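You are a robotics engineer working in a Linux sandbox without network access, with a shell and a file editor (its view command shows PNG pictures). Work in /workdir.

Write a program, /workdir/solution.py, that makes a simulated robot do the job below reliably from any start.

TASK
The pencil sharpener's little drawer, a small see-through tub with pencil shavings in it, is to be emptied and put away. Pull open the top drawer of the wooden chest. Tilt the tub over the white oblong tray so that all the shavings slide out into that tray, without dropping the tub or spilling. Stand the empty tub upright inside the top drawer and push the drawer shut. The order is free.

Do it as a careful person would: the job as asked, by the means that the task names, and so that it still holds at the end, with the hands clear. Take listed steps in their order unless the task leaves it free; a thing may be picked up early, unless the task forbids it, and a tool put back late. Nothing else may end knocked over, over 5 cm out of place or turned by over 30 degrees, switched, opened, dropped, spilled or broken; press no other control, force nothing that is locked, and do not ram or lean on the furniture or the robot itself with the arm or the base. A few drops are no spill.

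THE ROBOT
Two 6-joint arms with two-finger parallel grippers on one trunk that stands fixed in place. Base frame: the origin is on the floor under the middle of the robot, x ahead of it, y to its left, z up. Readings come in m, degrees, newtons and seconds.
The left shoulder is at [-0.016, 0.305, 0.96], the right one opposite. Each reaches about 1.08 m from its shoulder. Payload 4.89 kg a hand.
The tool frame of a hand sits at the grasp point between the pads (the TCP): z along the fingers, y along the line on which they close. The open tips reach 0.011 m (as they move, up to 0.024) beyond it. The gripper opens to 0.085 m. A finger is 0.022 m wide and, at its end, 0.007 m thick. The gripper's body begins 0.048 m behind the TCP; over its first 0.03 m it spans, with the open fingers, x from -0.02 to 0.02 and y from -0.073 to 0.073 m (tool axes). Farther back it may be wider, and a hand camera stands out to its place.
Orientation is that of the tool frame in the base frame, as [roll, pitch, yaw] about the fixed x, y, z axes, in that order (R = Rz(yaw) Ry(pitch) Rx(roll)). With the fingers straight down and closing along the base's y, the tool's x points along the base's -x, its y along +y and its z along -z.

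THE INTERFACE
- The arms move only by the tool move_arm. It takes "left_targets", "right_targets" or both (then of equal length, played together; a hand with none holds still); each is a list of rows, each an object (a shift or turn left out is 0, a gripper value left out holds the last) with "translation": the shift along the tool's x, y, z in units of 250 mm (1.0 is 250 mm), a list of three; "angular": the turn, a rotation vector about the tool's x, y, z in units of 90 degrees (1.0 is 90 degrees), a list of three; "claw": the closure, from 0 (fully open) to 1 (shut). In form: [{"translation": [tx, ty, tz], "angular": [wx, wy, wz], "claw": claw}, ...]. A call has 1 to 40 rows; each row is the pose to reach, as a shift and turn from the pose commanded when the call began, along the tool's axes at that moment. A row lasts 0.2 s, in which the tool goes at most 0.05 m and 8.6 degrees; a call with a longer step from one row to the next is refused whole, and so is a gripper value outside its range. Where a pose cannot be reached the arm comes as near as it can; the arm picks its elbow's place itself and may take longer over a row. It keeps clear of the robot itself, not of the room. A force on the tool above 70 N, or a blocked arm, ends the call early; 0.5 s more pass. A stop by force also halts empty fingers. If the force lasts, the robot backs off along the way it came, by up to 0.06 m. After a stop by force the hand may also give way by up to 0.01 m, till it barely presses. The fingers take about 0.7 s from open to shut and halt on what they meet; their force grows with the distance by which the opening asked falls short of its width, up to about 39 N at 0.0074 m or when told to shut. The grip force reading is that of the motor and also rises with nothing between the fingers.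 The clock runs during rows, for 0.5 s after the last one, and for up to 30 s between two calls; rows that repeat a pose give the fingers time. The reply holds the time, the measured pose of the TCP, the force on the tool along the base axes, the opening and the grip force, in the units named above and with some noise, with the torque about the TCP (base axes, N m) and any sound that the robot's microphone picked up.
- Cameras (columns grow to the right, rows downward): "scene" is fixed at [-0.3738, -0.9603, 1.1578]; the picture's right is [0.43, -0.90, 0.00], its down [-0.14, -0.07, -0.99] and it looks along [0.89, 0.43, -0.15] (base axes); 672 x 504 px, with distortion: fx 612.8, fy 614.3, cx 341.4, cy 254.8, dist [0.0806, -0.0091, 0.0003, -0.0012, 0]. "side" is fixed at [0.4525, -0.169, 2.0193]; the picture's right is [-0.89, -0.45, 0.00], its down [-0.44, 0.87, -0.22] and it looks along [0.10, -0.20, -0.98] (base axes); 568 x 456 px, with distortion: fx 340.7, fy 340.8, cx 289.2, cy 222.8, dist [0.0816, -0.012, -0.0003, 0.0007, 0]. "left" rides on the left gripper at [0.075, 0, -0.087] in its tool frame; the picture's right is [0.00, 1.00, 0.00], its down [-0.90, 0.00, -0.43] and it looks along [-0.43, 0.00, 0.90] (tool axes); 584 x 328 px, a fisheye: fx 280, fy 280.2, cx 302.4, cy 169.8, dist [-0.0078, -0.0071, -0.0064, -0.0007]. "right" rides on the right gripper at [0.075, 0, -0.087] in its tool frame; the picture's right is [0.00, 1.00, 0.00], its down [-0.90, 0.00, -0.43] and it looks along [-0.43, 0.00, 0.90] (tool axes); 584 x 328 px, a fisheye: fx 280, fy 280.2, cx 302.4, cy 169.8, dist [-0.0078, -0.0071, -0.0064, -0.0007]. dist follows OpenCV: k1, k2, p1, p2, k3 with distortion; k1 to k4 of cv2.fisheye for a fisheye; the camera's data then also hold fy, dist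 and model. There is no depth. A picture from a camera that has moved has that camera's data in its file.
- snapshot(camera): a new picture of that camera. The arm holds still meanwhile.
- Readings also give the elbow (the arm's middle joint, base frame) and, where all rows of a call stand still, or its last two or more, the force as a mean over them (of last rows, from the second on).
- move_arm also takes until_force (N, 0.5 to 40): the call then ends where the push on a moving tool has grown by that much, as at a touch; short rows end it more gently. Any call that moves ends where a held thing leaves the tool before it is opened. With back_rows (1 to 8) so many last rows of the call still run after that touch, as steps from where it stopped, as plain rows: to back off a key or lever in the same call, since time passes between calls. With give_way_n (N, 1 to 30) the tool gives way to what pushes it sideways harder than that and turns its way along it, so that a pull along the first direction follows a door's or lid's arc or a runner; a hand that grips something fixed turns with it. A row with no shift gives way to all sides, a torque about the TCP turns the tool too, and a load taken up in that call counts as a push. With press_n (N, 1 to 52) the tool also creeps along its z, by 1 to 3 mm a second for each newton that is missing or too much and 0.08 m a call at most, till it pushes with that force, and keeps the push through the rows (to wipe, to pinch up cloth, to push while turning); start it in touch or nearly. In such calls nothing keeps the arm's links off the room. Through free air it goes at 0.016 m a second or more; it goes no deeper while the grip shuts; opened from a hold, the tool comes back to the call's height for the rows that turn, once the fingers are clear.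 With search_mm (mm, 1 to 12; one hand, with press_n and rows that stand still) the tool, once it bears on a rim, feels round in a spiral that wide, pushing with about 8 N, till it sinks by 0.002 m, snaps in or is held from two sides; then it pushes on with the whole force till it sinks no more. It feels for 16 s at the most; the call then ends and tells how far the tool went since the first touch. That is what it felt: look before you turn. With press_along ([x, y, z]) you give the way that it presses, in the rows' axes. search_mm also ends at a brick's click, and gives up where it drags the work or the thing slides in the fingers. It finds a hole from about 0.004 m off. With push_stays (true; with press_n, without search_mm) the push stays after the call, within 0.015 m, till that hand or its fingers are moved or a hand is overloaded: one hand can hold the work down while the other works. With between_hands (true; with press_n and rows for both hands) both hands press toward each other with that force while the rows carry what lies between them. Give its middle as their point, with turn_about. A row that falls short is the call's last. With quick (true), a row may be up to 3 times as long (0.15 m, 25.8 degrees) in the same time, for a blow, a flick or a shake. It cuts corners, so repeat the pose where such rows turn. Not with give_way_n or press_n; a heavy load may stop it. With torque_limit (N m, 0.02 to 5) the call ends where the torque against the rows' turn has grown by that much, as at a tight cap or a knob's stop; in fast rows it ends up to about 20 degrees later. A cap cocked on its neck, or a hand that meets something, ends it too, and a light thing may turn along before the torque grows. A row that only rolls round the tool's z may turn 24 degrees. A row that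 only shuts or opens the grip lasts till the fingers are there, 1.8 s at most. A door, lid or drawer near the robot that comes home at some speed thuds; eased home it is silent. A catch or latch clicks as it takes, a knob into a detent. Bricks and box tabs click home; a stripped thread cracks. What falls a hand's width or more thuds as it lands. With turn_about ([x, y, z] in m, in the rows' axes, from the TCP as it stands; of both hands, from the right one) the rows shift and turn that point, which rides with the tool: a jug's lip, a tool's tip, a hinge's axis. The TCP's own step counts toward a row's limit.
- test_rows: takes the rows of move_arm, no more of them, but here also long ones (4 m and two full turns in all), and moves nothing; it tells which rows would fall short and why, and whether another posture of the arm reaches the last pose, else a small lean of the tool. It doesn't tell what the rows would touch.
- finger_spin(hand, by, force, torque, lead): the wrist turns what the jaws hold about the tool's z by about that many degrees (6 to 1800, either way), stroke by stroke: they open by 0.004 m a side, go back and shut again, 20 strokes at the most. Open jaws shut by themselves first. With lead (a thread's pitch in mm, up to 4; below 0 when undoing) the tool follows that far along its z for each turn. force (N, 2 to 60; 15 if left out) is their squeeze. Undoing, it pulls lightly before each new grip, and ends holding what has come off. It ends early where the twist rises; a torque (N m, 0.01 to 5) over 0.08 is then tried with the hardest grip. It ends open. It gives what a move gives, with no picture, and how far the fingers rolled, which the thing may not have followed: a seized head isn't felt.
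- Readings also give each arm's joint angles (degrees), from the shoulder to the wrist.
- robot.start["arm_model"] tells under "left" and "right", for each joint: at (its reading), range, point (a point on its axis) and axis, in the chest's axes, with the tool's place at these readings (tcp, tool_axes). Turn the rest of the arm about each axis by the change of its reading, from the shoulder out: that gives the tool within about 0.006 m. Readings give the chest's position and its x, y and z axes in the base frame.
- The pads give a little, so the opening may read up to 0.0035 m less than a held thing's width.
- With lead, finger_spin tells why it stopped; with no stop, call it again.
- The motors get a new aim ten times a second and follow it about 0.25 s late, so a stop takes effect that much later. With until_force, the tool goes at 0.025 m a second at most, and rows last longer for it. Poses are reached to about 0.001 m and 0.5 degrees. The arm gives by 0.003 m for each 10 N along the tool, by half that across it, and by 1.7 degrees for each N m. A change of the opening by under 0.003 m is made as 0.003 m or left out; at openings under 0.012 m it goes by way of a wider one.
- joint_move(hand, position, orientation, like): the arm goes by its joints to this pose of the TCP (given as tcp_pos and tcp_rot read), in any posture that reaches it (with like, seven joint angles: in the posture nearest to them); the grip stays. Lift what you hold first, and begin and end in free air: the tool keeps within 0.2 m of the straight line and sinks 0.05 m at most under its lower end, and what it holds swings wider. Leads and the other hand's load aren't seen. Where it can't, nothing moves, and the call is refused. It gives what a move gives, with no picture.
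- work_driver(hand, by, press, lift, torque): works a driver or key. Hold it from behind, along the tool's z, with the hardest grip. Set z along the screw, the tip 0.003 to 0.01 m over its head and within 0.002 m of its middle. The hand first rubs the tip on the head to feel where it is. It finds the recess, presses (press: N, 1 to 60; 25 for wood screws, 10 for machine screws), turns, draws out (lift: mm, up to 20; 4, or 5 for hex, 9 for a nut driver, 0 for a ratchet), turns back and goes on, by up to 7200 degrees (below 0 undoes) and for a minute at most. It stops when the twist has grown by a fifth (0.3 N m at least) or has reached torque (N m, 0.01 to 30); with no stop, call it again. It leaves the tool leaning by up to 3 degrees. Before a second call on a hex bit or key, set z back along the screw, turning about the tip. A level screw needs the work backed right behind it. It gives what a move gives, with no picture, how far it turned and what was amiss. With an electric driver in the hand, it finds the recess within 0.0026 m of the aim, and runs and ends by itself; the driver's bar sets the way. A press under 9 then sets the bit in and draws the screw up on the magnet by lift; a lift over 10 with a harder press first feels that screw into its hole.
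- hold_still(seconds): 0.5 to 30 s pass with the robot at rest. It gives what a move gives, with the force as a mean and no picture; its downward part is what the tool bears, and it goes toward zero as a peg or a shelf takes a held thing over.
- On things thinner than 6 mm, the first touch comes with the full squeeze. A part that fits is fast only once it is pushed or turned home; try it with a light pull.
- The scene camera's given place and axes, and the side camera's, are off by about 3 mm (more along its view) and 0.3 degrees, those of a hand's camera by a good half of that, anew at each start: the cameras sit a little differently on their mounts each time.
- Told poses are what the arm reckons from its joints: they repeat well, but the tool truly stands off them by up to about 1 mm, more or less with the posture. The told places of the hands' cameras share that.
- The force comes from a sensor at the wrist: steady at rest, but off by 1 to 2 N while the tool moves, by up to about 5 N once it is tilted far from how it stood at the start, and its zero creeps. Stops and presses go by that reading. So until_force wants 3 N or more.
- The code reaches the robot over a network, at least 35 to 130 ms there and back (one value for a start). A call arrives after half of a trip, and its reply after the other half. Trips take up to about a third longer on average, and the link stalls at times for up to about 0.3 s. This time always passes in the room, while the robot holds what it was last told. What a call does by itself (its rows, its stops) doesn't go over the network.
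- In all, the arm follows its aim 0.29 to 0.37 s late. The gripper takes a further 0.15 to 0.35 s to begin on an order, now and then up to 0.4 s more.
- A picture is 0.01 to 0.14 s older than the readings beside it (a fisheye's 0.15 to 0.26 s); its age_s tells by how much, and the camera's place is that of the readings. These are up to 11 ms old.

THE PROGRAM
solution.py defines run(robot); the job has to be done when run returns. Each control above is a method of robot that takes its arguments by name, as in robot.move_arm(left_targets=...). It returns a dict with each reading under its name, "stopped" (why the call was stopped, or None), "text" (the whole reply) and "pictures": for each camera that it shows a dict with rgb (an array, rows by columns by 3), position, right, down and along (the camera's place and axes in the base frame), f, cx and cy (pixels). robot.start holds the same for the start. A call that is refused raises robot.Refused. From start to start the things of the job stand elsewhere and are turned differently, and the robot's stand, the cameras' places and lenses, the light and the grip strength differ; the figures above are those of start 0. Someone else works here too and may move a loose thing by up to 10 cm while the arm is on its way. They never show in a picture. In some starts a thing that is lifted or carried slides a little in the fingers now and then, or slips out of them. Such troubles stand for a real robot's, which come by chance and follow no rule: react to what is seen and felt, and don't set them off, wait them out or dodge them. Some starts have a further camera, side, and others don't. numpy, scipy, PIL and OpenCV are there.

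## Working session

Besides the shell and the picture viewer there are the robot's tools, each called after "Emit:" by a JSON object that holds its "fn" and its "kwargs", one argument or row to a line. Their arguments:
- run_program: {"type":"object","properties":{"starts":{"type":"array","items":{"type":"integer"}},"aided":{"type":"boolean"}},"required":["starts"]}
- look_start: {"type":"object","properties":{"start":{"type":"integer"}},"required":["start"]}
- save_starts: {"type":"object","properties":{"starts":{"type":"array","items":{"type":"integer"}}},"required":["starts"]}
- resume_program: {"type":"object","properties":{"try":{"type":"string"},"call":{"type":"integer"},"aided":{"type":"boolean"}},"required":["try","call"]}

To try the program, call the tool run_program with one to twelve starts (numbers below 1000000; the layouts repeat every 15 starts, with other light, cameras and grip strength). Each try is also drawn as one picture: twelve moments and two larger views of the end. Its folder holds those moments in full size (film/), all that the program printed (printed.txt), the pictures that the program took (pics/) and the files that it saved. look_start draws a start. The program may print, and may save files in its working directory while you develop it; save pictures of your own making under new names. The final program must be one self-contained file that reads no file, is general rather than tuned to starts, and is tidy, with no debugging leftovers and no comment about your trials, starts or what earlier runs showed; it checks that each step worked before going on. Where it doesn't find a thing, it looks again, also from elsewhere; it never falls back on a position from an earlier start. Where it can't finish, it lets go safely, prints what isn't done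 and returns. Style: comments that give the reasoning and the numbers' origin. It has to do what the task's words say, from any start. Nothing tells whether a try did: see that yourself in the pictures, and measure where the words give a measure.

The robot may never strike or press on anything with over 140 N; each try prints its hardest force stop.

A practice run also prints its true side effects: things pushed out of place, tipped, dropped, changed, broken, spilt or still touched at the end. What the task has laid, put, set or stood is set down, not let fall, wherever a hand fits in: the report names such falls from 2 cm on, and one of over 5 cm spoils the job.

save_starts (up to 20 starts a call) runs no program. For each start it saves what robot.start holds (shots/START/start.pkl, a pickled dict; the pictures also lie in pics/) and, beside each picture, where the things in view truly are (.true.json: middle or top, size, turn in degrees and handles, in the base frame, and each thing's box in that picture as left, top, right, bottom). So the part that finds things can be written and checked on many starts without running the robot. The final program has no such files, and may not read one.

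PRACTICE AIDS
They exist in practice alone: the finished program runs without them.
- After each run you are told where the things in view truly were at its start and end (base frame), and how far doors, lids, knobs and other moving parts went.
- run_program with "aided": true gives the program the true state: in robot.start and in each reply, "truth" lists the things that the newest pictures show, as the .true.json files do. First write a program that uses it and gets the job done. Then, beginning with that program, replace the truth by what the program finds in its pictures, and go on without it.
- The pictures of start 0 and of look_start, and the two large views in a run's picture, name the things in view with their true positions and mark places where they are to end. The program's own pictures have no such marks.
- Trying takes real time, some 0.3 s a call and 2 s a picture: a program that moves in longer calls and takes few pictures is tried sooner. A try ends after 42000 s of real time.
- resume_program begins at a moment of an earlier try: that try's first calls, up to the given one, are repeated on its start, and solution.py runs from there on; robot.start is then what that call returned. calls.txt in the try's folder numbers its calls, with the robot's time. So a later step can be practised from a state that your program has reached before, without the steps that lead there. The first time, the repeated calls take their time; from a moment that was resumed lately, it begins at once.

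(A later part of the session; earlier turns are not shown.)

Emit:
{"fn": "run_program", "kwargs": {
  "starts": [1,2,3,5,6,7,8,9,10,11,12,14],
  "aided": true
}}

```text
start 1: the program ran to its end; ended at 153 s after 81 calls; force stops 0; side effects: none; picture: runs/005_start1/film.png
truly, at the start (base frame, m): top chest drawer middle [0.923, 0.1, 0.734], slid to 0.0 (shut 0.0, open 0.343); shavings tub middle [0.849, -0.213, 0.86], turned 56.0 degrees; palette tray middle [0.86, 0.0, 0.848], turned 76.0 degrees
truly, at the end (base frame, m): top chest drawer middle [0.923, 0.1, 0.734], slid to 0.0 (shut 0.0, open 0.343); shavings tub middle [0.989, 0.154, 0.737], turned 45.0 degrees; palette tray middle [0.86, 0.0, 0.848], turned 76.0 degrees
truly, parts that move: top chest drawer slides from 0 (shut) to 343 (open) mm: 0 at the start, 0 to 297.6 on the way, 0 at the end; second chest drawer slides from 0 (shut) to 343 (open) mm: 0 at the start, 0 to 0 on the way, 0 at the end; third chest drawer slides from 0 (shut) to 343 (open) mm: -0 at the start, -0 to -0 on the way, -0 at the end

start 2: the program ran to its end; ended at 137 s after 80 calls; force stops 0; side effects: none; picture: runs/005_start2/film.png
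truly, at the start (base frame, m): top chest drawer middle [0.923, 0.15, 0.734], slid to 0.0 (shut 0.0, open 0.343); shavings tub middle [1.051, -0.148, 0.86], turned 28.0 degrees; palette tray middle [0.882, 0.118, 0.848], turned 110.0 degrees
truly, at the end (base frame, m): top chest drawer middle [0.923, 0.15, 0.734], slid to 0.0 (shut 0.0, open 0.343); shavings tub middle [0.912, 0.334, 0.737], turned 105.0 degrees; palette tray middle [0.882, 0.118, 0.848], turned 110.0 degrees
truly, parts that move: top chest drawer slides from 0 (shut) to 343 (open) mm: 0 at the start, 0 to 299.9 on the way, 0 at the end; second chest drawer slides from 0 (shut) to 343 (open) mm: 0 at the start, 0 to 0 on the way, 0 at the end; third chest drawer slides from 0 (shut) to 343 (open) mm: -0 at the start, -0 to -0 on the way, -0 at the end

start 3: the program ran to its end; ended at 149 s after 80 calls; force stops 0; side effects: none; picture: runs/005_start3/film.png
truly, at the start (base frame, m): top chest drawer middle [0.923, 0.1, 0.734], slid to 0.0 (shut 0.0, open 0.343); shavings tub middle [1.048, -0.094, 0.86], turned 104.0 degrees; palette tray middle [0.872, -0.201, 0.848], turned -13.0 degrees
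truly, at the end (base frame, m): top chest drawer middle [0.923, 0.1, 0.734], slid to -0.0 (shut 0.0, open 0.343); palette tray middle [0.872, -0.201, 0.848], turned -13.0 degrees
truly, parts that move: top chest drawer slides from 0 (shut) to 343 (open) mm: 0 at the start, 0 to 299.5 on the way, -0 at the end; second chest drawer slides from 0 (shut) to 343 (open) mm: 0 at the start, 0 to 0 on the way, 0 at the end; third chest drawer slides from 0 (shut) to 343 (open) mm: -0 at the start, -0 to -0 on the way, -0 at the end; pencil tin lid turns from 0 (shut) to 104 (open) degrees: 104 at the start, 104 to 104 on the way, 104 at the end

start 5: the program ran to its end; ended at 137 s after 78 calls; force stops 0; side effects: none; picture: runs/005_start5/film.png
truly, at the start (base frame, m): top chest drawer middle [0.923, 0.1, 0.734], slid to 0.0 (shut 0.0, open 0.343); shavings tub middle [0.82, -0.239, 0.86], turned -156.0 degrees; palette tray middle [0.96, 0.015, 0.848], turned 15.0 degrees
truly, at the end (base frame, m): top chest drawer middle [0.923, 0.1, 0.734], slid to -0.0 (shut 0.0, open 0.343); shavings tub middle [0.932, 0.016, 0.737], turned 165.0 degrees; palette tray middle [0.96, 0.015, 0.848], turned 15.0 degrees
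truly, parts that move: top chest drawer slides from 0 (shut) to 343 (open) mm: 0 at the start, 0 to 295.4 on the way, -0 at the end; second chest drawer slides from 0 (shut) to 343 (open) mm: 0 at the start, 0 to 0 on the way, 0 at the end; third chest drawer slides from 0 (shut) to 343 (open) mm: -0 at the start, -0 to -0 on the way, -0 at the end; pencil tin lid turns from 0 (shut) to 104 (open) degrees: 104 at the start, 104 to 104 on the way, 104 at the end

start 6: the program ran to its end; ended at 145 s after 81 calls; force stops 0; side effects: none; picture: runs/005_start6/film.png
truly, at the start (base frame, m): top chest drawer middle [0.873, 0.1, 0.734], slid to 0.0 (shut 0.0, open 0.343); shavings tub middle [0.894, -0.104, 0.86], turned -121.0 degrees; palette tray middle [0.893, 0.075, 0.848], turned -158.0 degrees
truly, at the end (base frame, m): top chest drawer middle [0.873, 0.1, 0.734], slid to -0.0 (shut 0.0, open 0.343); shavings tub middle [0.91, 0.014, 0.737], turned -135.0 degrees; palette tray middle [0.893, 0.075, 0.848], turned -158.0 degrees
truly, parts that move: top chest drawer slides from 0 (shut) to 343 (open) mm: 0 at the start, 0 to 298.7 on the way, -0 at the end; second chest drawer slides from 0 (shut) to 343 (open) mm: 0 at the start, 0 to 0 on the way, 0 at the end; third chest drawer slides from 0 (shut) to 343 (open) mm: -0 at the start, -0 to -0 on the way, -0 at the end

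start 7: the program ran to its end; ended at 140 s after 77 calls; force stops 0; side effects: none; picture: runs/005_start7/film.png
truly, at the start (base frame, m): top chest drawer middle [0.823, 0.1, 0.734], slid to 0.0 (shut 0.0, open 0.343); shavings tub middle [1.029, -0.252, 0.86], turned 13.0 degrees; palette tray middle [0.9, 0.043, 0.848], turned 50.0 degrees
truly, at the end (base frame, m): top chest drawer middle [0.823, 0.1, 0.734], slid to -0.0 (shut 0.0, open 0.343); shavings tub middle [0.808, 0.284, 0.737], turned 106.0 degrees; palette tray middle [0.9, 0.043, 0.848], turned 50.0 degrees
truly, parts that move: top chest drawer slides from 0 (shut) to 343 (open) mm: 0 at the start, 0 to 295.5 on the way, -0 at the end; second chest drawer slides from 0 (shut) to 343 (open) mm: 0 at the start, 0 to 0 on the way, 0 at the end; third chest drawer slides from 0 (shut) to 343 (open) mm: -0 at the start, -0 to -0 on the way, -0 at the end

start 8: the program ran to its end; ended at 144 s after 80 calls; force stops 0; side effects: none; picture: runs/005_start8/film.png
truly, at the start (base frame, m): top chest drawer middle [0.923, 0.15, 0.734], slid to 0.0 (shut 0.0, open 0.343); shavings tub middle [0.796, -0.074, 0.86], turned 179.0 degrees; palette tray middle [0.932, -0.048, 0.848], turned -85.0 degrees
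truly, at the end (base frame, m): top chest drawer middle [0.923, 0.15, 0.734], slid to 0.0 (shut 0.0, open 0.343); shavings tub middle [0.913, 0.338, 0.737], turned -165.0 degrees; palette tray middle [0.932, -0.048, 0.848], turned -85.0 degrees
truly, parts that move: top chest drawer slides from 0 (shut) to 343 (open) mm: 0 at the start, 0 to 299.5 on the way, 0 at the end; second chest drawer slides from 0 (shut) to 343 (open) mm: 0 at the start, 0 to 0 on the way, 0 at the end; third chest drawer slides from 0 (shut) to 343 (open) mm: -0 at the start, -0 to -0 on the way, -0 at the end

start 9: the program ran to its end; ended at 132 s after 77 calls; force stops 0; side effects: none; picture: runs/005_start9/film.png
truly, at the start (base frame, m): top chest drawer middle [0.724, -0.582, 0.734], slid to 0.0 (shut 0.0, open 0.343); shavings tub middle [0.572, -0.791, 0.86], turned -34.0 degrees; palette tray middle [0.815, -0.718, 0.848], turned -1.0 degrees
truly, at the end (base frame, m): top chest drawer middle [0.724, -0.582, 0.734], slid to -0.0 (shut 0.0, open 0.343); shavings tub middle [0.824, -0.461, 0.737], turned 150.0 degrees; palette tray middle [0.815, -0.718, 0.848], turned -1.0 degrees
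truly, parts that move: top chest drawer slides from 0 (shut) to 343 (open) mm: 0 at the start, 0 to 235.7 on the way, -0 at the end; second chest drawer slides from 0 (shut) to 343 (open) mm: 0 at the start, 0 to 0 on the way, 0 at the end; third chest drawer slides from 0 (shut) to 343 (open) mm: -0 at the start, -0 to -0 on the way, -0 at the end

start 10: the program ran to its end; ended at 153 s after 80 calls; force stops 0; side effects: none; picture: runs/005_start10/film.png
truly, at the start (base frame, m): top chest drawer middle [0.923, 0.15, 0.734], slid to 0.0 (shut 0.0, open 0.343); shavings tub middle [1.015, -0.133, 0.86], turned 18.0 degrees; palette tray middle [0.924, 0.064, 0.848], turned -171.0 degrees
truly, at the end (base frame, m): top chest drawer middle [0.923, 0.15, 0.734], slid to 0.0 (shut 0.0, open 0.343); shavings tub middle [0.902, 0.334, 0.737], turned 106.0 degrees; palette tray middle [0.924, 0.064, 0.848], turned -171.0 degrees
truly, parts that move: top chest drawer slides from 0 (shut) to 343 (open) mm: 0 at the start, 0 to 288.4 on the way, 0 at the end; second chest drawer slides from 0 (shut) to 343 (open) mm: 0 at the start, 0 to 0 on the way, 0 at the end; third chest drawer slides from 0 (shut) to 343 (open) mm: -0 at the start, -0 to -0 on the way, -0 at the end

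start 11: the program ran to its end; ended at 142 s after 80 calls; force stops 0; side effects: none; picture: runs/005_start11/film.png
truly, at the start (base frame, m): top chest drawer middle [0.973, 0.1, 0.734], slid to 0.0 (shut 0.0, open 0.343); shavings tub middle [0.899, -0.249, 0.86], turned 130.0 degrees; palette tray middle [0.958, 0.036, 0.848], turned 55.0 degrees
truly, at the end (base frame, m): top chest drawer middle [0.973, 0.1, 0.734], slid to 0.0 (shut 0.0, open 0.343); shavings tub middle [0.972, 0.288, 0.737], turned -165.0 degrees; palette tray middle [0.958, 0.036, 0.848], turned 55.0 degrees
truly, parts that move: top chest drawer slides from 0 (shut) to 343 (open) mm: 0 at the start, 0 to 299 on the way, 0 at the end; second chest drawer slides from 0 (shut) to 343 (open) mm: 0 at the start, 0 to 0 on the way, 0 at the end; third chest drawer slides from 0 (shut) to 343 (open) mm: -0 at the start, -0 to -0 on the way, -0 at the end; pencil tin lid turns from 0 (shut) to 104 (open) degrees: 104 at the start, 104 to 104 on the way, 104 at the end

start 12: the program ran to its end; ended at 141 s after 77 calls; force stops 0; side effects: something was spilt; picture: runs/005_start12/film.png
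truly, at the start (base frame, m): top chest drawer middle [0.823, 0.1, 0.734], slid to 0.0 (shut 0.0, open 0.343); shavings tub middle [0.79, -0.069, 0.86], turned 61.0 degrees; palette tray middle [0.972, -0.147, 0.848], turned 104.0 degrees
truly, at the end (base frame, m): top chest drawer middle [0.823, 0.1, 0.734], slid to 0.0 (shut 0.0, open 0.343); shavings tub middle [0.887, 0.005, 0.737], turned 44.0 degrees; palette tray middle [0.972, -0.147, 0.848], turned 104.0 degrees
truly, parts that move: top chest drawer slides from 0 (shut) to 343 (open) mm: 0 at the start, 0 to 297.2 on the way, 0 at the end; second chest drawer slides from 0 (shut) to 343 (open) mm: 0 at the start, 0 to 0 on the way, 0 at the end; third chest drawer slides from 0 (shut) to 343 (open) mm: -0 at the start, -0 to -0 on the way, -0 at the end

start 14: the program ran to its end; ended at 127 s after 77 calls; force stops 0; side effects: none; picture: runs/005_start14/film.png
truly, at the start (base frame, m): top chest drawer middle [0.15, -0.973, 0.734], slid to 0.0 (shut 0.0, open 0.343); shavings tub middle [0.057, -0.866, 0.86], turned 101.0 degrees; palette tray middle [0.154, -1.128, 0.848], turned 86.0 degrees
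truly, at the end (base frame, m): top chest drawer middle [0.15, -0.973, 0.734], slid to -0.0 (shut 0.0, open 0.343); shavings tub middle [0.292, -0.941, 0.737], turned -90.0 degrees; palette tray middle [0.154, -1.128, 0.848], turned 86.0 degrees
truly, parts that move: top chest drawer slides from 0 (shut) to 343 (open) mm: 0 at the start, 0 to 215.3 on the way, -0 at the end; second chest drawer slides from 0 (shut) to 343 (open) mm: 0 at the start, 0 to 0 on the way, 0 at the end; third chest drawer slides from 0 (shut) to 343 (open) mm: -0 at the start, -0 to -0 on the way, -0 at the end
```

```bash
cd /workdir && ls src dev runs && cat src/a_geo.py
```

```text
dev:
aided.py
base.py
ex1.py
ex2.py
kin.py
meas1.py
meas2.py
meas3.py
meas4.py
s0.txt
s1.txt
s2.txt
study.py
t.py
tr.py
util.py
vlog.py

runs:
002_start1
003_start0
004_start0
004_start2
004_start4
005_start1
005_start10
005_start11
005_start12
005_start14
005_start2
005_start3
005_start5
005_start6
005_start7
005_start8
005_start9

src:
a_geo.py
b_plan.py
d_arm.py
"""Empty the sharpener's tub into the white tray and put it away in the top drawer.

The chest, tub and tray are found by fitting their known shapes to the pictures.
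The chest stands at the edge of the arms' reach and in a corner, so every grip,
the pour and the ways between them are searched for with a model of the arm and
the room. Each thing is looked at again just before it is used, and each step is
checked by the jaws' opening, the wrist's force or a picture.

Lengths are in metres and angles in degrees. A pose is a 4 x 4 matrix.
"""
import itertools

import cv2
import numpy as np
from scipy import ndimage
from scipy.optimize import least_squares
from scipy.spatial.transform import Rotation, Slerp

X, Y, Z = np.eye(3)

# ---------------------------------------------------------------- the things
# Sizes are measured in pictures projected on the things' own planes.
# The chest's frame lies on the floor under the middle of the top drawer's two
# knobs, with x into the chest and y to the left of someone who faces it.
TOP_Z = 0.84
TOP_FRONT, TOP_BACK, TOP_HALF = 0.01, 0.46, 0.40
FACE_X = 0.024                      # the drawers' fronts
KNOB_Y, KNOB_Z, KNOB_RADIUS = 0.201, 0.75, 0.0165
FRONT_THICK, FRONT_HALF, FRONT_TOP = 0.017, 0.39, 0.807
DRAWER_FLOOR, DRAWER_RIM = 0.717, 0.785
INSIDE_X, INSIDE_HALF = 0.054, 0.343    # the floor begins behind an inner wall
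# The tub's frame lies in the middle of its foot; its tab points along -y.
TUB_X, TUB_Y, TUB_HEIGHT = 0.038, 0.0315, 0.04       # half length, half width
TAB_X, TAB_END, TAB_Z = 0.016, -0.0465, 0.028
TRAY_X, TRAY_Y, TRAY_HEIGHT = 0.10, 0.07, 0.016


class Trouble(Exception):
    """A step did not work; the text says what was seen or felt."""


# ------------------------------------------------------------------ geometry
def unit(v):
    v = np.asarray(v, float)
    return v / np.maximum(np.linalg.norm(v, axis=-1, keepdims=True), 1e-12)


def dot(a, b):
    return (a * b).sum(-1)


def shift(v):
    """Poses that shift by the vectors v."""
    v = np.asarray(v, float)
    pose = np.tile(np.eye(4), v.shape[:-1] + (1, 1))
    pose[..., :3, 3] = v
    return pose


def turn(axis, degrees):
    """Poses that turn by the given angles about one axis (Rodrigues' formula)."""
    angle = np.radians(np.asarray(degrees, float))[..., None, None]
    cross = np.zeros((4, 4))
    cross[:3, :3] = np.cross(np.eye(3), unit(axis))
    return np.eye(4) + np.sin(angle) * cross + (1 - np.cos(angle)) * (cross @ cross)


def axes_pose(place, z, x):
    """Poses from their place and their (orthogonal, unit) z and x axes."""
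    pose = shift(place)
    pose[..., :3, :3] = np.stack([x, np.cross(z, x), z], -1)
    return pose


def apply(pose, points):
    """Points (k x 3) of a pose's frame in the outer frame."""
    return np.asarray(points, float) @ np.swapaxes(pose[..., :3, :3], -1, -2) + pose[..., None, :3, 3]


def place(pose):
    return pose[..., :3, 3]


def heading(pose):
    return np.degrees(np.arctan2(pose[..., 1, 0], pose[..., 0, 0]))


def lean(pose):
    return np.degrees(np.arccos(np.clip(pose[..., 2, 2], -1, 1)))


def apart(a, b):
    """Distance and angle between poses."""
    cosine = ((a[..., :3, :3] * b[..., :3, :3]).sum((-1, -2)) - 1) / 2
    return np.linalg.norm(place(a) - place(b), axis=-1), np.degrees(np.arccos(np.clip(cosine, -1, 1)))


def blend(poses, knots, at):
    """Poses in between the given ones, which lie at the rising values knots."""
    out = shift(np.stack([np.interp(at, knots, c) for c in place(poses).T], -1))
    turns = Slerp(knots, Rotation.from_matrix(poses[:, :3, :3]))
    out[:, :3, :3] = turns(np.clip(at, knots[0], knots[-1])).as_matrix()
    return out


def line(a, b, count=6):
    return blend(np.array([a, b]), [0, 1], np.linspace(0, 1, count))


def grid(*values):
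    """All combinations of the values, as one array for each argument."""
    return [g.ravel() for g in np.meshgrid(*values, indexing='ij')]


inverse = np.linalg.inv

# ------------------------------------------------------------------ the arms
# The right arm, from robot.start["arm_model"] turned back to zero readings; the
# left one is its mirror image. The readings' third joint is fixed and left out.
SHOULDER = np.array([0.06, -0.42, 0.96])
UPPER_ARM, FOREARM, WRIST_ASIDE, WRIST_AHEAD, HAND = 0.425, 0.392, 0.134, 0.10, 0.242
MIRROR = {'right': np.array([1.0, 1, 1]), 'left': np.array([1.0, -1, 1])}
OTHER = {'right': 'left', 'left': 'right'}
# The joints' ranges less a margin. The elbow and the fifth joint also keep away
# from where the arm is straight, folded on itself or free to flip its wrist.
LOWEST = np.array([-165, -60, 10, -60, 14, -173.5])
HIGHEST = np.array([165, 107, 150, 267, 162, 173.5])
# At rest an arm points ahead, drawn in, with the fingers down at 1.17 m.
REST = np.array([0, -25, 105, 80, 90, 0.0])


def joints_for(side, tool):
    """Joint angles for tool poses; out of reach gives a straight elbow."""
    x, z, p = (tool[..., :3, k] * MIRROR[side] for k in (0, 2, 3))
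    wrist = p - HAND * z - SHOULDER
    radius = np.maximum(np.hypot(wrist[..., 0], wrist[..., 1]), WRIST_ASIDE)
    q1 = np.arctan2(wrist[..., 1], wrist[..., 0]) - np.arcsin(WRIST_ASIDE / radius)
    out = np.stack([np.cos(q1), np.sin(q1), 0 * q1], -1)
    q5 = np.arccos(np.clip(dot(z, np.cross(Z, out)), -1, 1))
    dip = np.arctan2(-dot(z, out), -z[..., 2])
    a = np.sqrt(radius ** 2 - WRIST_ASIDE ** 2) - WRIST_AHEAD * np.cos(dip)
    b = wrist[..., 2] + WRIST_AHEAD * np.sin(dip)
    cosine = (a * a + b * b - UPPER_ARM ** 2 - FOREARM ** 2) / (2 * UPPER_ARM * FOREARM)
    q3 = np.arccos(np.clip(cosine, -1, 1))
    q2 = np.arctan2(a, b) - np.arctan2(FOREARM * np.sin(q3), UPPER_ARM + FOREARM * np.cos(q3))
    x0 = Z * np.sin(dip)[..., None] - out * np.cos(dip)[..., None]
    q6 = np.arctan2(dot(x, np.cross(z, x0)), dot(x, x0))
    q = np.degrees(np.stack([q1, q2, q3, q2 + q3 - dip, q5, q6], -1))
    q[..., 3] = (q[..., 3] + 76) % 360 - 76     # wraps in the gap of its range
    return q


def arm_at(side, joints):
    """The tool's pose, and the links as (end, end, radius) from the foot outward."""
    q1, q2, q3, q4, q5, q6 = np.moveaxis(np.radians(joints), -1, 0)[..., None]
    out = X * np.cos(q1) + Y * np.sin(q1)
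    aside = np.cross(Z, out)
    foot = SHOULDER + 0 * out
    elbow = foot + UPPER_ARM * (out * np.sin(q2) + Z * np.cos(q2))
    knuckle = elbow + FOREARM * (out * np.sin(q2 + q3) + Z * np.cos(q2 + q3))
    ahead = out * np.cos(q2 + q3 - q4) - Z * np.sin(q2 + q3 - q4)
    wrist = knuckle + WRIST_ASIDE * aside + WRIST_AHEAD * ahead
    z = aside * np.cos(q5) - np.cross(ahead, aside) * np.sin(q5)
    x = -ahead * np.cos(q6) - np.cross(z, ahead) * np.sin(q6)
    links = [(foot - 0.16 * Z, foot + 0.02 * Z, 0.07),
             (foot + 0.145 * aside, elbow + 0.145 * aside, 0.065),
             (elbow + 0.145 * aside, elbow + 0.02 * aside, 0.065),
             (elbow, knuckle - 0.01 * aside, 0.048),
             (knuckle, wrist - 0.115 * ahead, 0.048),
             (wrist - 0.115 * ahead, wrist - 0.015 * z, 0.048),
             (wrist, wrist + 0.19 * z, 0.09)]       # the last one wraps the whole hand
    m = MIRROR[side]
    return axes_pose((wrist + HAND * z) * m, z * m, x * m), [(a * m, b * m, r) for a, b, r in links]


# The open hand as balls (x, y, z, radius) in the tool's frame, from its outline in
# the pictures: finger pads, knuckles, palm, body, camera and the box opposite.
HAND_BALLS = np.array(
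    [(x, y, z, 0.007) for x in (-0.006, 0.006) for y in (-0.048, 0.048) for z in (0.007, -0.016)]
    + [(0, y, z, 0.023) for y in (-0.055, 0.055) for z in (-0.04, -0.07)]
    + [(0, y, -0.075, 0.033) for y in (-0.018, 0.018)]
    + [(0, 0, z, 0.046) for z in (-0.12, -0.16, -0.20)]
    + [(0.08, y, -0.098, 0.022) for y in (-0.008, 0.008)]
    + [(-0.043, 0, -0.10, 0.025)])
# The tub's corners, the middles of its edges and its tab, in its own frame.
TUB_BALLS = np.array(
    [(x * TUB_X, y * TUB_Y, z, 0.001) for x in (-1, 0, 1) for y in (-1, 0, 1)
     for z in (0, TUB_HEIGHT) if x or y] + [(0, TAB_END, TAB_Z, 0.001)])
LINK_MARGIN = 0.012     # the links' shapes are rougher than the hand's


def balls_with(grasp):
    """The hand's balls and, for a grasp (the tool in the tub's frame), the tub's."""
    if grasp is None:
        return HAND_BALLS
    tub = np.column_stack([apply(inverse(grasp), TUB_BALLS[:, :3]), TUB_BALLS[:, 3]])
    return np.vstack([HAND_BALLS, tub])


def box(pose, xs, ys, zs):
    """A box that spans the given ranges in a pose's frame."""
    low, high = np.sort([xs, ys, zs], axis=1).T
    return inverse(pose @ shift((low + high) / 2)), (high - low) / 2


def box_distance(a_box, points):
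    excess = np.abs(apply(a_box[0], points)) - a_box[1]
    return np.linalg.norm(np.maximum(excess, 0), axis=-1) + np.minimum(excess.max(-1), 0)


def link_distance(link, points):
    a, b = link[0][..., None, :], link[1][..., None, :]
    along = np.clip(dot(points - a, b - a) / dot(b - a, b - a), 0, 1)
    return np.linalg.norm(points - a - along[..., None] * (b - a), axis=-1) - link[2]


# The beam that bears both arms, and the mast behind its middle.
BEAM = box(np.eye(4), (-0.12, 0.18), (-0.55, 0.55), (0.72, 0.80))
MAST = box(np.eye(4), (-0.15, 0.0), (-0.06, 0.06), (0.80, 1.70))
SELF_MARGIN = 0.02      # the robot balks before it touches itself


def clearance(side, joints, boxes, grasp=None, idle=REST):
    """For each posture, the least gap to the boxes and to the robot; -1 beyond a joint's range."""
    tool, links = arm_at(side, joints)
    balls = balls_with(grasp)
    points, radii = [apply(tool, balls[:, :3])], list(balls[:, 3])
    for (a, b, radius), count in zip(links[-2:0:-1], (3, 2, 8, 2, 7)):
        points.append(a[..., None, :] + np.linspace(0, 1, count)[:, None] * (b - a)[..., None, :])
        radii += [radius + LINK_MARGIN] * count
    points, radii = np.concatenate(points, -2), np.array(radii)
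    gaps = [(box_distance(b, points) - radii).min(-1) for b in boxes]
    own = [(box_distance(b, points) - radii).min(-1) for b in (BEAM, MAST)]
    own += [(link_distance(link, points) - radii).min(-1) for link in arm_at(OTHER[side], idle)[1]]
    # The hand and the wrist can meet the arm's foot and upper arm, the hand also its forearm.
    for k, count in ((0, len(balls) + 5), (1, len(balls) + 5), (3, len(balls))):
        own.append((link_distance(links[k], points[..., :count, :]) - radii[:count]).min(-1)
                   + (SELF_MARGIN if k == 3 else 0))
    gap = np.min(gaps + [np.min(own, 0) - SELF_MARGIN], 0)
    return np.where(in_range(joints), gap, -1.0)


def in_range(joints):
    return ((joints >= LOWEST) & (joints <= HIGHEST)).all(-1)


def strain(joints):
    """Cost of paths (... x steps x 6): grows near the joints' ends, endless past them or at a jump."""
    room = np.minimum(joints - LOWEST, HIGHEST - joints).min(-2)
    cost = (np.maximum(1 - room / np.array([10, 10, 25, 15, 20, 8]), 0) ** 2).sum(-1)
    jump = np.abs(np.diff(joints, axis=-2)).max((-1, -2), initial=0) > 60
    return np.where((room.min(-1) < 0) | jump, np.inf, cost)


def path_cost(side, tools, boxes, grasp=None):
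    """The strain of a path of tool poses; endless where it would touch something."""
    joints = joints_for(side, tools)
    cost = float(strain(joints))
    return cost if np.isfinite(cost) and clearance(side, joints, boxes, grasp).min() >= 0 else np.inf


def cheapest(costs, limit=None):
    """Indices of the finite costs, the least first."""
    order = np.argsort(costs)[:limit]
    return order[np.isfinite(costs[order])]
```

```bash
cd /workdir && cat src/b_plan.py src/d_arm.py
```

```text
# ------------------------------------------------------------------ the room
class Room:
    """Where the things were last seen."""

    def __init__(self, chest):
        self.chest = chest
        self.opening = 0.0
        self.tub = self.tray = None
        self.contents = []              # boxes round what lies in the open drawer
        # Until the top has been looked at, all of it counts as taken.
        self.clutter = [box(chest, (TOP_FRONT, TOP_BACK), (-TOP_HALF, TOP_HALF), (TOP_Z, TOP_Z + 0.1))]

    def drawer(self):
        return self.chest @ shift(-self.opening * X)

    def boxes(self, tub=True, drawer_floor=True):
        """What the arm has to keep clear of."""
        chest, drawer = self.chest, self.drawer()
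        wide, under = (-FRONT_HALF, FRONT_HALF), DRAWER_FLOOR - 0.05
        boxes = self.clutter + self.contents + [
            box(chest, (TOP_FRONT, TOP_BACK), (-TOP_HALF, TOP_HALF), (TOP_Z - 0.025, TOP_Z)),
            box(chest, (FACE_X, TOP_BACK), (-TOP_HALF, TOP_HALF), (0, TOP_Z)),
            box(chest, (TOP_BACK, 2), (-3, 3), (0, 3)),             # the wall behind
            box(chest, (-3, 2), (0.53, 2), (0, 3)),                 # the wall to the left
            box(chest, (-0.40, 0.5), (-2, -0.56), (0, 0.80)),       # the desk with its things
            box(drawer, (FACE_X, FACE_X + FRONT_THICK), wide, (under, FRONT_TOP)),
            box(drawer, (FACE_X, INSIDE_X), wide, (under, DRAWER_RIM))]
        boxes += [box(drawer, (FACE_X, 0.4), (s * INSIDE_HALF, s * FRONT_HALF), (under, DRAWER_RIM))
                  for s in (-1, 1)]
        if drawer_floor:
            boxes.append(box(drawer, (FACE_X, 0.4), wide, (under, DRAWER_FLOOR)))
        if self.tray is not None:       # its four rims
            for s in (-1, 1):
                boxes.append(box(self.tray, (s * (TRAY_X - 0.008), s * TRAY_X), (-TRAY_Y, TRAY_Y), (0, TRAY_HEIGHT)))
                boxes.append(box(self.tray, (-TRAY_X, TRAY_X), (s * (TRAY_Y - 0.008), s * TRAY_Y), (0, TRAY_HEIGHT)))
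        if tub and self.tub is not None:
            boxes.append(box(self.tub, (-TUB_X, TUB_X), (TAB_END, TUB_Y), (0, TUB_HEIGHT)))
        return boxes


# ------------------------------------------------------------------ planning
def plan_way(side, start, goal, boxes, idle):
    """A free way for the empty hand, as joint angles: straight, else by one or two postures between."""
    def through(*stops):
        return np.vstack([np.linspace(a, b, int(np.abs(b - a).max() / 2) + 2)
                          for a, b in zip(stops, stops[1:])])

    def free(way):
        # Wants a gap of 0.03 m, which near either end may shrink to what that end has.
        gaps = clearance(side, way, boxes, idle=idle)
        gone = np.cumsum(np.r_[0, np.linalg.norm(np.diff(place(arm_at(side, way)[0]), axis=0), axis=1)])
        alone = clearance(side, way, [], idle=idle)
        wanted = np.minimum(gaps[0] + 0.15 * gone, gaps[-1] + 0.15 * (gone[-1] - gone)) - 0.003
        return (alone >= min(alone[0], 0)).all() and (gaps >= np.minimum(np.minimum(wanted, 0.03), alone)).all()

    start = np.clip(start, LOWEST, HIGHEST)
    random = np.random.default_rng(0)
    for spread in np.r_[0, np.linspace(5, 50, 300)]:
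        # Leaning the upper arm back lifts the hand, which is what mostly helps.
        stops = [start + share * (goal - start) + spread * (random.normal(0, 0.4, 6) - np.eye(6)[1])
                 for share in ((0.5,) if random.random() < 0.5 else (0.1, 0.9))]
        way = through(start, *np.clip(stops, LOWEST, HIGHEST), goal)
        if free(way):
            return way
    raise Trouble('found no free way for the %s arm' % side)


# The hand camera in the tool's frame: z is its view and x the picture's right.
CAMERA = axes_pose([0.075, 0, -0.087], unit([-0.43, 0, 0.90]), Y)


def plan_view(side, start, target, distance, boxes, toward=Z):
    """A tool pose whose camera looks at the target, as nearly from the direction toward as it can."""
    bearing, slant, roll = grid(np.arange(0, 360, 15), np.arange(0, 61, 6), np.arange(0, 360, 15))
    cameras = (shift(target) @ turn(Z, bearing) @ turn(Y, 180 + slant) @ turn(Z, roll)
               @ shift(-distance * Z) @ turn(X, -8))    # the target shows above the fingers
    tools = cameras @ inverse(CAMERA)
    joints = joints_for(side, tools)
    off = np.degrees(np.arccos(np.clip(unit(place(cameras) - target) @ unit(toward), -1, 1)))
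    costs = strain(joints[:, None]) + off / 15 + np.abs(joints - start).sum(-1) / 400
    order = cheapest(costs, 600)
    free = order[clearance(side, joints[order], boxes) > 0.015] if len(order) else order
    return (costs[free[0]], tools[free[0]]) if len(free) else (np.inf, None)


PULL = 0.30             # the runners end at 0.343 m
KNOB_STANDOFF = 0.07


def leaning(degrees):
    """The tool with its fingers leaning from straight down toward +x, its camera on top."""
    return turn(Y, -np.asarray(degrees, float)) @ turn(X, 180)


def plan_pull(room):
    """The arm, knob and grasp that open the drawer farthest, and how far that is."""
    # The drawer is as high as the robot's beam and has to stop short of it.
    front = [(FACE_X, y, KNOB_Z) for y in np.linspace(-FRONT_HALF, FRONT_HALF, 79)]
    front += [(-0.008, y, KNOB_Z) for y in (-KNOB_Y, KNOB_Y)]
    steps = np.arange(0, PULL + 0.001, 0.01)
    drawers = room.chest @ shift(-steps[:, None] * X)
    drawers = drawers[np.cumprod(box_distance(BEAM, apply(drawers, front)).min(-1) > 0.018) > 0]
    shut = Room(room.chest)
    shut.tub, shut.tray, shut.clutter = room.tub, room.tray, room.clutter
    boxes, best = shut.boxes(), (np.inf,)
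    for side, y, tilt, roll, flip in itertools.product(
            MIRROR, (-KNOB_Y, KNOB_Y), (32, 40, 50, 65), (0, -25, 25, -50, 50), (180, 0)):
        # The jaws close across the knob's head. Shut that far, their pads' middle lies
        # 0.007 m beyond the TCP, and their tips then stay clear of the drawer's front.
        grasp = shift([0, y, KNOB_Z]) @ turn(X, roll) @ leaning(tilt) @ turn(Z, flip) @ shift(-0.007 * Z)
        tools = drawers @ grasp
        cost = path_cost(side, line(tools[0] @ shift(-KNOB_STANDOFF * Z), tools[0]), boxes)
        if not np.isfinite(cost):
            continue
        joints = joints_for(side, np.stack([tools, tools @ shift(-KNOB_STANDOFF * Z)]))
        count = int(np.cumprod((clearance(side, joints, boxes) >= 0).all(0)).sum())
        if count:
            cost += strain(joints[:, :count]).max() + 40 * (PULL - steps[count - 1])
            cost += abs(tilt - 50) / 40 + abs(roll) / 60
            best = min(best, (cost, side, y, grasp, steps[count - 1]), key=lambda b: b[0])
    if not np.isfinite(best[0]):
        raise Trouble('neither arm reaches a knob of the top drawer')
    return best[1:]


TUB_STANDOFF = 0.075
CARRY_Z = TOP_Z + TRAY_HEIGHT + 0.016       # the tub's foot just clears the tray's rim
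# Shavings lie at up to about 30 degrees: they begin to leave at a tilt of 70 to 80
# degrees and the last ones slide off the wall at 120.
POUR_BEGINS, POUR_ENDS = 60, 130


def tub_grasp(bearing, tilt):
    """The tool in the tub's frame, its jaws round the outside, pointing along the bearing.

    Pointing across the tub they take its two short walls (0.076 m); pointing along it, a
    long wall and the tab's end (0.078 m). The hand leans, so that it is still above the
    top after the pour's turn, and so that its camera looks into the tub.
    """
    middle = (0, (TAB_END + TUB_Y) / 2, TAB_Z - 0.001) if bearing % 180 == 0 else (0, 0, 0.022)
    return shift(middle) @ turn(Z, bearing) @ shift(-0.002 * X) @ leaning(tilt)


def approach(tool):
    return line(tool @ shift(-TUB_STANDOFF * Z), tool)


def upright(tub):
    return shift(place(tub)) @ turn(Z, heading(tub))


def at_height(pose, z):
    return shift((z - place(pose)[..., 2:]) * Z) @ pose


def plan_carry(side, grasp, start, goal, boxes):
    """Tub poses from a nearly upright pose to an upright one, and their cost: as low as is free."""
    swing = (heading(goal) - heading(start) + 180) % 360 - 180
    share = np.linspace(0, 1, 25)
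    a, b = place(start), place(goal)
    righting = line(inverse(upright(start)) @ start, np.eye(4), len(share))
    inward = unit((SHOULDER * MIRROR[side] - (a + b) / 2) * (X + Y))
    for rise, bow, angle in itertools.product((0, 0.03, 0.075), (0, 0.06, 0.14),
                                              (swing, swing - np.copysign(360, swing))):
        # A bow toward the shoulder gives the wrist room to come round.
        places = a + share[:, None] * (b - a) + bow * np.sin(np.pi * share)[:, None] * inward
        over = at_height(shift(places) @ turn(Z, heading(start) + share * angle), max(a[2], b[2]) + rise) @ righting
        tubs = np.concatenate([line(start, over[0], 3), over, line(over[-1], goal, 3)])
        cost = path_cost(side, tubs @ grasp, boxes, grasp)
        if np.isfinite(cost):
            return cost / 2 + 15 * rise + 5 * bow + abs(angle) / 300, tubs
    return np.inf, None


def pour_poses(grasp, aside, tilts):
    """Tub poses that pour toward +x with the lip over the origin, each as low as the hand allows.

    The lip is the wall away from the hand or, turned aside from that, one of its corners.
    Also gives the lip's heights above the top.
    """
    ahead = np.degrees(np.arctan2(grasp[0, 1], -grasp[1, 1]))
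    bearing = 90 * np.round(ahead / 90) + aside
    way = np.array([np.cos(np.radians(bearing)), np.sin(np.radians(bearing))])
    lip = np.r_[np.clip(2 * way, -1, 1) * (TUB_X, TUB_Y), TUB_HEIGHT]
    tubs = turn(Y, tilts) @ turn(Z, -bearing) @ shift(-lip)
    balls = balls_with(grasp)
    lowest = (apply(tubs @ grasp, balls[:, :3])[..., 2] - balls[:, 3]).min(-1)
    # All stays over the tray's rim and, late in the pour, over a heap of 0.03 m.
    heights = np.interp(tilts, [POUR_BEGINS, 110], [CARRY_Z - TOP_Z, 0.036]) - lowest
    return shift(heights[:, None] * Z) @ tubs, heights


def plan_pour(side, grasp, start, room, last=POUR_ENDS):
    """The cheapest pour for a tub held upright at start: cost, way there, tilts and tub poses."""
    boxes = room.boxes(tub=False)
    tilts = np.linspace(0, last, 27)
    near = unit((SHOULDER * MIRROR[side] - place(room.tray)) @ room.tray[:3, :2])
    # The lip belongs over the tray's middle; for a far tray it may come a little nearer.
    spots = apply(room.tray, [np.r_[k * near * (0.045, 0.02), 0] for k in (0, 0.5, 1)])
    spot, facing, sweep = grid(range(3), np.arange(0, 360, 10), (0, -30, 30, -60, 60, -90, 90))
    frames = shift(spots[spot])[:, None] @ turn(Z, facing[:, None] + sweep[:, None] * tilts / last)
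    pours, costs = [], []
    for aside in (0, -25, 25, -45, 45, -60, 60):
        tubs, heights = pour_poses(grasp, aside, tilts)
        some = joints_for(side, frames[:, ::6] @ (tubs[::6] @ grasp))
        hopeful = ((some > LOWEST - 8) & (some < HIGHEST + 8)).all((-1, -2))
        tubs = frames[hopeful] @ tubs
        # With the hand near level the forearm's end hangs below it. Where that is over
        # the top, the tub has to be held higher by as much.
        *ends, radius = arm_at(side, joints_for(side, tubs @ grasp))[1][4]
        lack = TOP_Z + radius + LINK_MARGIN + 0.003 - np.min(ends, 0)[..., 2]
        for rise in (0 * lack, np.maximum(lack, 0), np.maximum(lack + TRAY_HEIGHT, 0.02 * tilts / last)):
            fall = (heights + rise)[:, (tilts > 75) & (tilts < 122)].mean(-1)
            pours.append(shift(rise[..., None] * Z) @ tubs)
            costs.append(strain(joints_for(side, pours[-1] @ grasp)) + 40 * fall + rise.max(-1)
                         + (0.5 * spot ** 2 + np.abs(sweep) / 150)[hopeful])
    pours, costs, best = np.concatenate(pours), np.concatenate(costs), (np.inf, None, tilts, None)
    carries = {}
    for k in cheapest(costs, 1500):
        if costs[k] >= best[0] - 0.2 or len(carries) > 60:
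            break
        key = pours[k, 0].round(3).tobytes()
        if costs[k] + carries.get(key, (0,))[0] < best[0] and np.isfinite(path_cost(side, pours[k] @ grasp, boxes, grasp)):
            if key not in carries:
                carries[key] = plan_carry(side, grasp, start, pours[k, 0], boxes)
            best = min(best, (costs[k] + carries[key][0], carries[key][1], tilts, pours[k]), key=lambda b: b[0])
    return best


def lifted(tub):
    """A held tub's pose once its lowest point is at the carrying height."""
    return shift((CARRY_Z - apply(tub, TUB_BALLS[:, :3])[:, 2].min()) * Z) @ tub


def plan_take(side, grasp, room):
    """Cost and tool pose for taking the tub with a grasp.

    With the camera on top and the fingers pointing straight away from the shoulder, the last
    joint would be in the gap of its range. Then the hand comes rolled by a few degrees, which
    costs 3 mm of the opening at most, and the jaws turn the tub as they shut.
    """
    for roll in (0, -2, 2, -3.5, 3.5, -5, 5, -6, 6, -7, 7, -8, 8):
        tool = room.tub @ grasp @ turn(Z, roll)
        tools = np.concatenate([approach(tool), line(tool, lifted(tool @ inverse(grasp)) @ grasp)])
        cost = path_cost(side, tools, room.boxes(tub=False))
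        if np.isfinite(cost):
            return cost + 0.3 * abs(roll), tool
    return np.inf, None


def tub_grasps(room):
    """All free grasps of the tub as (cost, side, grasp, tool), the cheapest first."""
    found = []
    for side, bearing, tilt in itertools.product(MIRROR, (0, 90, 180, 270), (38, 46, 54, 62)):
        grasp = tub_grasp(bearing, tilt)
        cost, tool = plan_take(side, grasp, room)
        if tool is not None:    # two walls hold better than a wall and the tab
            found.append((cost + 1.0 * (bearing % 180 == 0) + abs(tilt - 54) / 40, side, grasp, tool))
    return sorted(found, key=lambda f: f[0])


def plan_pick(room):
    """The arm and grasp that take the tub and pour it at the least cost."""
    best = (np.inf, None, None)
    for cost, side, grasp, tool in tub_grasps(room):
        if cost + 1.9 < best[0]:        # hardly a pour costs less than that
            pouring, _, _, tubs = plan_pour(side, grasp, lifted(tool @ inverse(grasp)), room)
            if cost + pouring < best[0] and plan_stow(side, grasp, tubs[0], room)[0] is not None:
                best = cost + pouring, side, grasp
    return best


def plan_stow(side, grasp, start, room):
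    """The way to above the roomiest place in the open drawer, and the tub's pose on its floor."""
    boxes = room.boxes(tub=False)
    x, y, facing = grid(np.arange(0.115, room.opening - 0.02, 0.01), np.arange(-0.27, 0.28, 0.03), np.arange(0, 360, 15))
    tubs = room.drawer() @ shift(np.column_stack([x, y, 0 * x + DRAWER_FLOOR])) @ turn(Z, facing)
    low = at_height(tubs, DRAWER_FLOOR + 0.005) @ grasp
    stages = [at_height(tubs, z) @ grasp for z in np.linspace(CARRY_Z, DRAWER_FLOOR + 0.005, 7)]
    joints = joints_for(side, np.stack(stages + [low @ shift(-0.03 * Z)], 1))
    costs = strain(joints) + np.linalg.norm(place(tubs) - place(start), axis=-1)
    costs += np.abs(joints[:, 0] - joints_for(side, start @ grasp)).max(-1) / 200
    walls = room.boxes(tub=False, drawer_floor=False)
    order = cheapest(costs)
    order = order[clearance(side, joints[order, -2], walls, grasp) > 0.004]
    gaps = clearance(side, joints[order], walls, grasp).min(-1)
    costs = np.where(gaps > 0.004, costs[order] + 100 * np.maximum(0.03 - gaps, 0), np.inf)
    tried = set()
    for k in order[cheapest(costs)]:
        if (y[k], facing[k]) not in tried:
            tried.add((y[k], facing[k]))
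            way = plan_carry(side, grasp, start, at_height(tubs[k], CARRY_Z), boxes)[1]
            if way is not None:
                return way, tubs[k]
    return None, None


# -------------------------------------------------------------------- moving
class Arms:
    """Moves either arm along paths of tool poses and keeps the newest readings."""

    def __init__(self, robot):
        self.robot, self.reading = robot, robot.start

    def tool(self, side):
        pose = shift(self.reading[side + '_tcp_pos'])
        pose[:3, :3] = Rotation.from_euler('xyz', self.reading[side + '_tcp_rot'], degrees=True).as_matrix()
        return pose

    def joints(self, side):
        return np.delete(np.array(self.reading[side + '_joint angles'], float), 2)

    def width(self, side):
        return self.reading[side + '_width']

    def force(self, side):
        return np.array(self.reading[side + '_contact_force'], float)

    def picture(self, camera):
        return self.robot.snapshot(camera=camera)['pictures'][camera]

    def send(self, side, rows, **options):
        self.reading = self.robot.move_arm(**{side + '_targets': rows}, **options)
        return self.reading['stopped']

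    def grip(self, side, claw):
        self.send(side, [{'claw': claw}] * 2)

    def wait(self, seconds):
        self.reading = self.robot.hold_still(seconds=seconds)

    def follow(self, side, tools, step=0.04, degrees=7.0, **options):
        """Go through the tool poses, a row by so much at most; tells why it was stopped, if so."""
        tools = np.concatenate([self.tool(side)[None], np.reshape(tools, (-1, 4, 4))])
        far, angle = apart(tools[:-1], tools[1:])
        swing = np.abs(np.diff(np.unwrap(joints_for(side, tools), period=360, axis=0), axis=0)).max(-1)
        knots = np.cumsum(np.r_[0, np.max([far / step, angle / degrees, swing / (1.3 * degrees)], 0) + 1e-6])
        for begin, end in itertools.pairwise(np.linspace(0, knots[-1], int(knots[-1] / 35) + 2)):
            # Each call speeds up and slows down over two rows, and its last row lets the arm settle.
            count = int(end - begin) + 3
            speeds = np.minimum(np.minimum(np.arange(1, count + 1), np.arange(count, 0, -1)), 3)
            at = begin + (end - begin) * np.r_[np.cumsum(speeds) / speeds.sum(), 1]
            rows = [{'translation': (place(pose) / 0.25).tolist(),
                     'angular': (Rotation.from_matrix(pose[:3, :3]).as_rotvec(degrees=True) / 90).tolist()}
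                    for pose in inverse(self.tool(side)) @ blend(tools, knots, at)]
            stopped = self.send(side, rows, **options)
            if stopped:
                return stopped
            far, angle = apart(self.tool(side), blend(tools, knots, [end])[0])
            if (far > 0.012 or angle > 4) and 'give_way_n' not in options:
                return 'it fell short by %.3f m and %.0f degrees' % (far, angle)
        return None

    def go(self, side, tools, *pace, **options):
        """As follow, where nothing is expected in the way."""
        stopped = self.follow(side, tools, *pace, **options)
        if stopped:
            raise Trouble('the %s arm stopped: %s' % (side, stopped))

    def travel(self, side, tool, boxes):
        """Take the empty hand to a pose by a free way, with the other arm at rest."""
        self.rest(OTHER[side], boxes)
        self._by_joints(side, joints_for(side, tool), boxes)

    def rest(self, side, boxes):
        if np.abs(self.joints(side) - REST)[:5].max() > 4:
            self._by_joints(side, np.r_[REST[:5], np.clip(self.joints(side)[5], -160, 160)], boxes)

    def _by_joints(self, side, goal, boxes):
        way = plan_way(side, self.joints(side), goal, boxes, self.joints(OTHER[side]))
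        self.go(side, arm_at(side, way[1:])[0])
```

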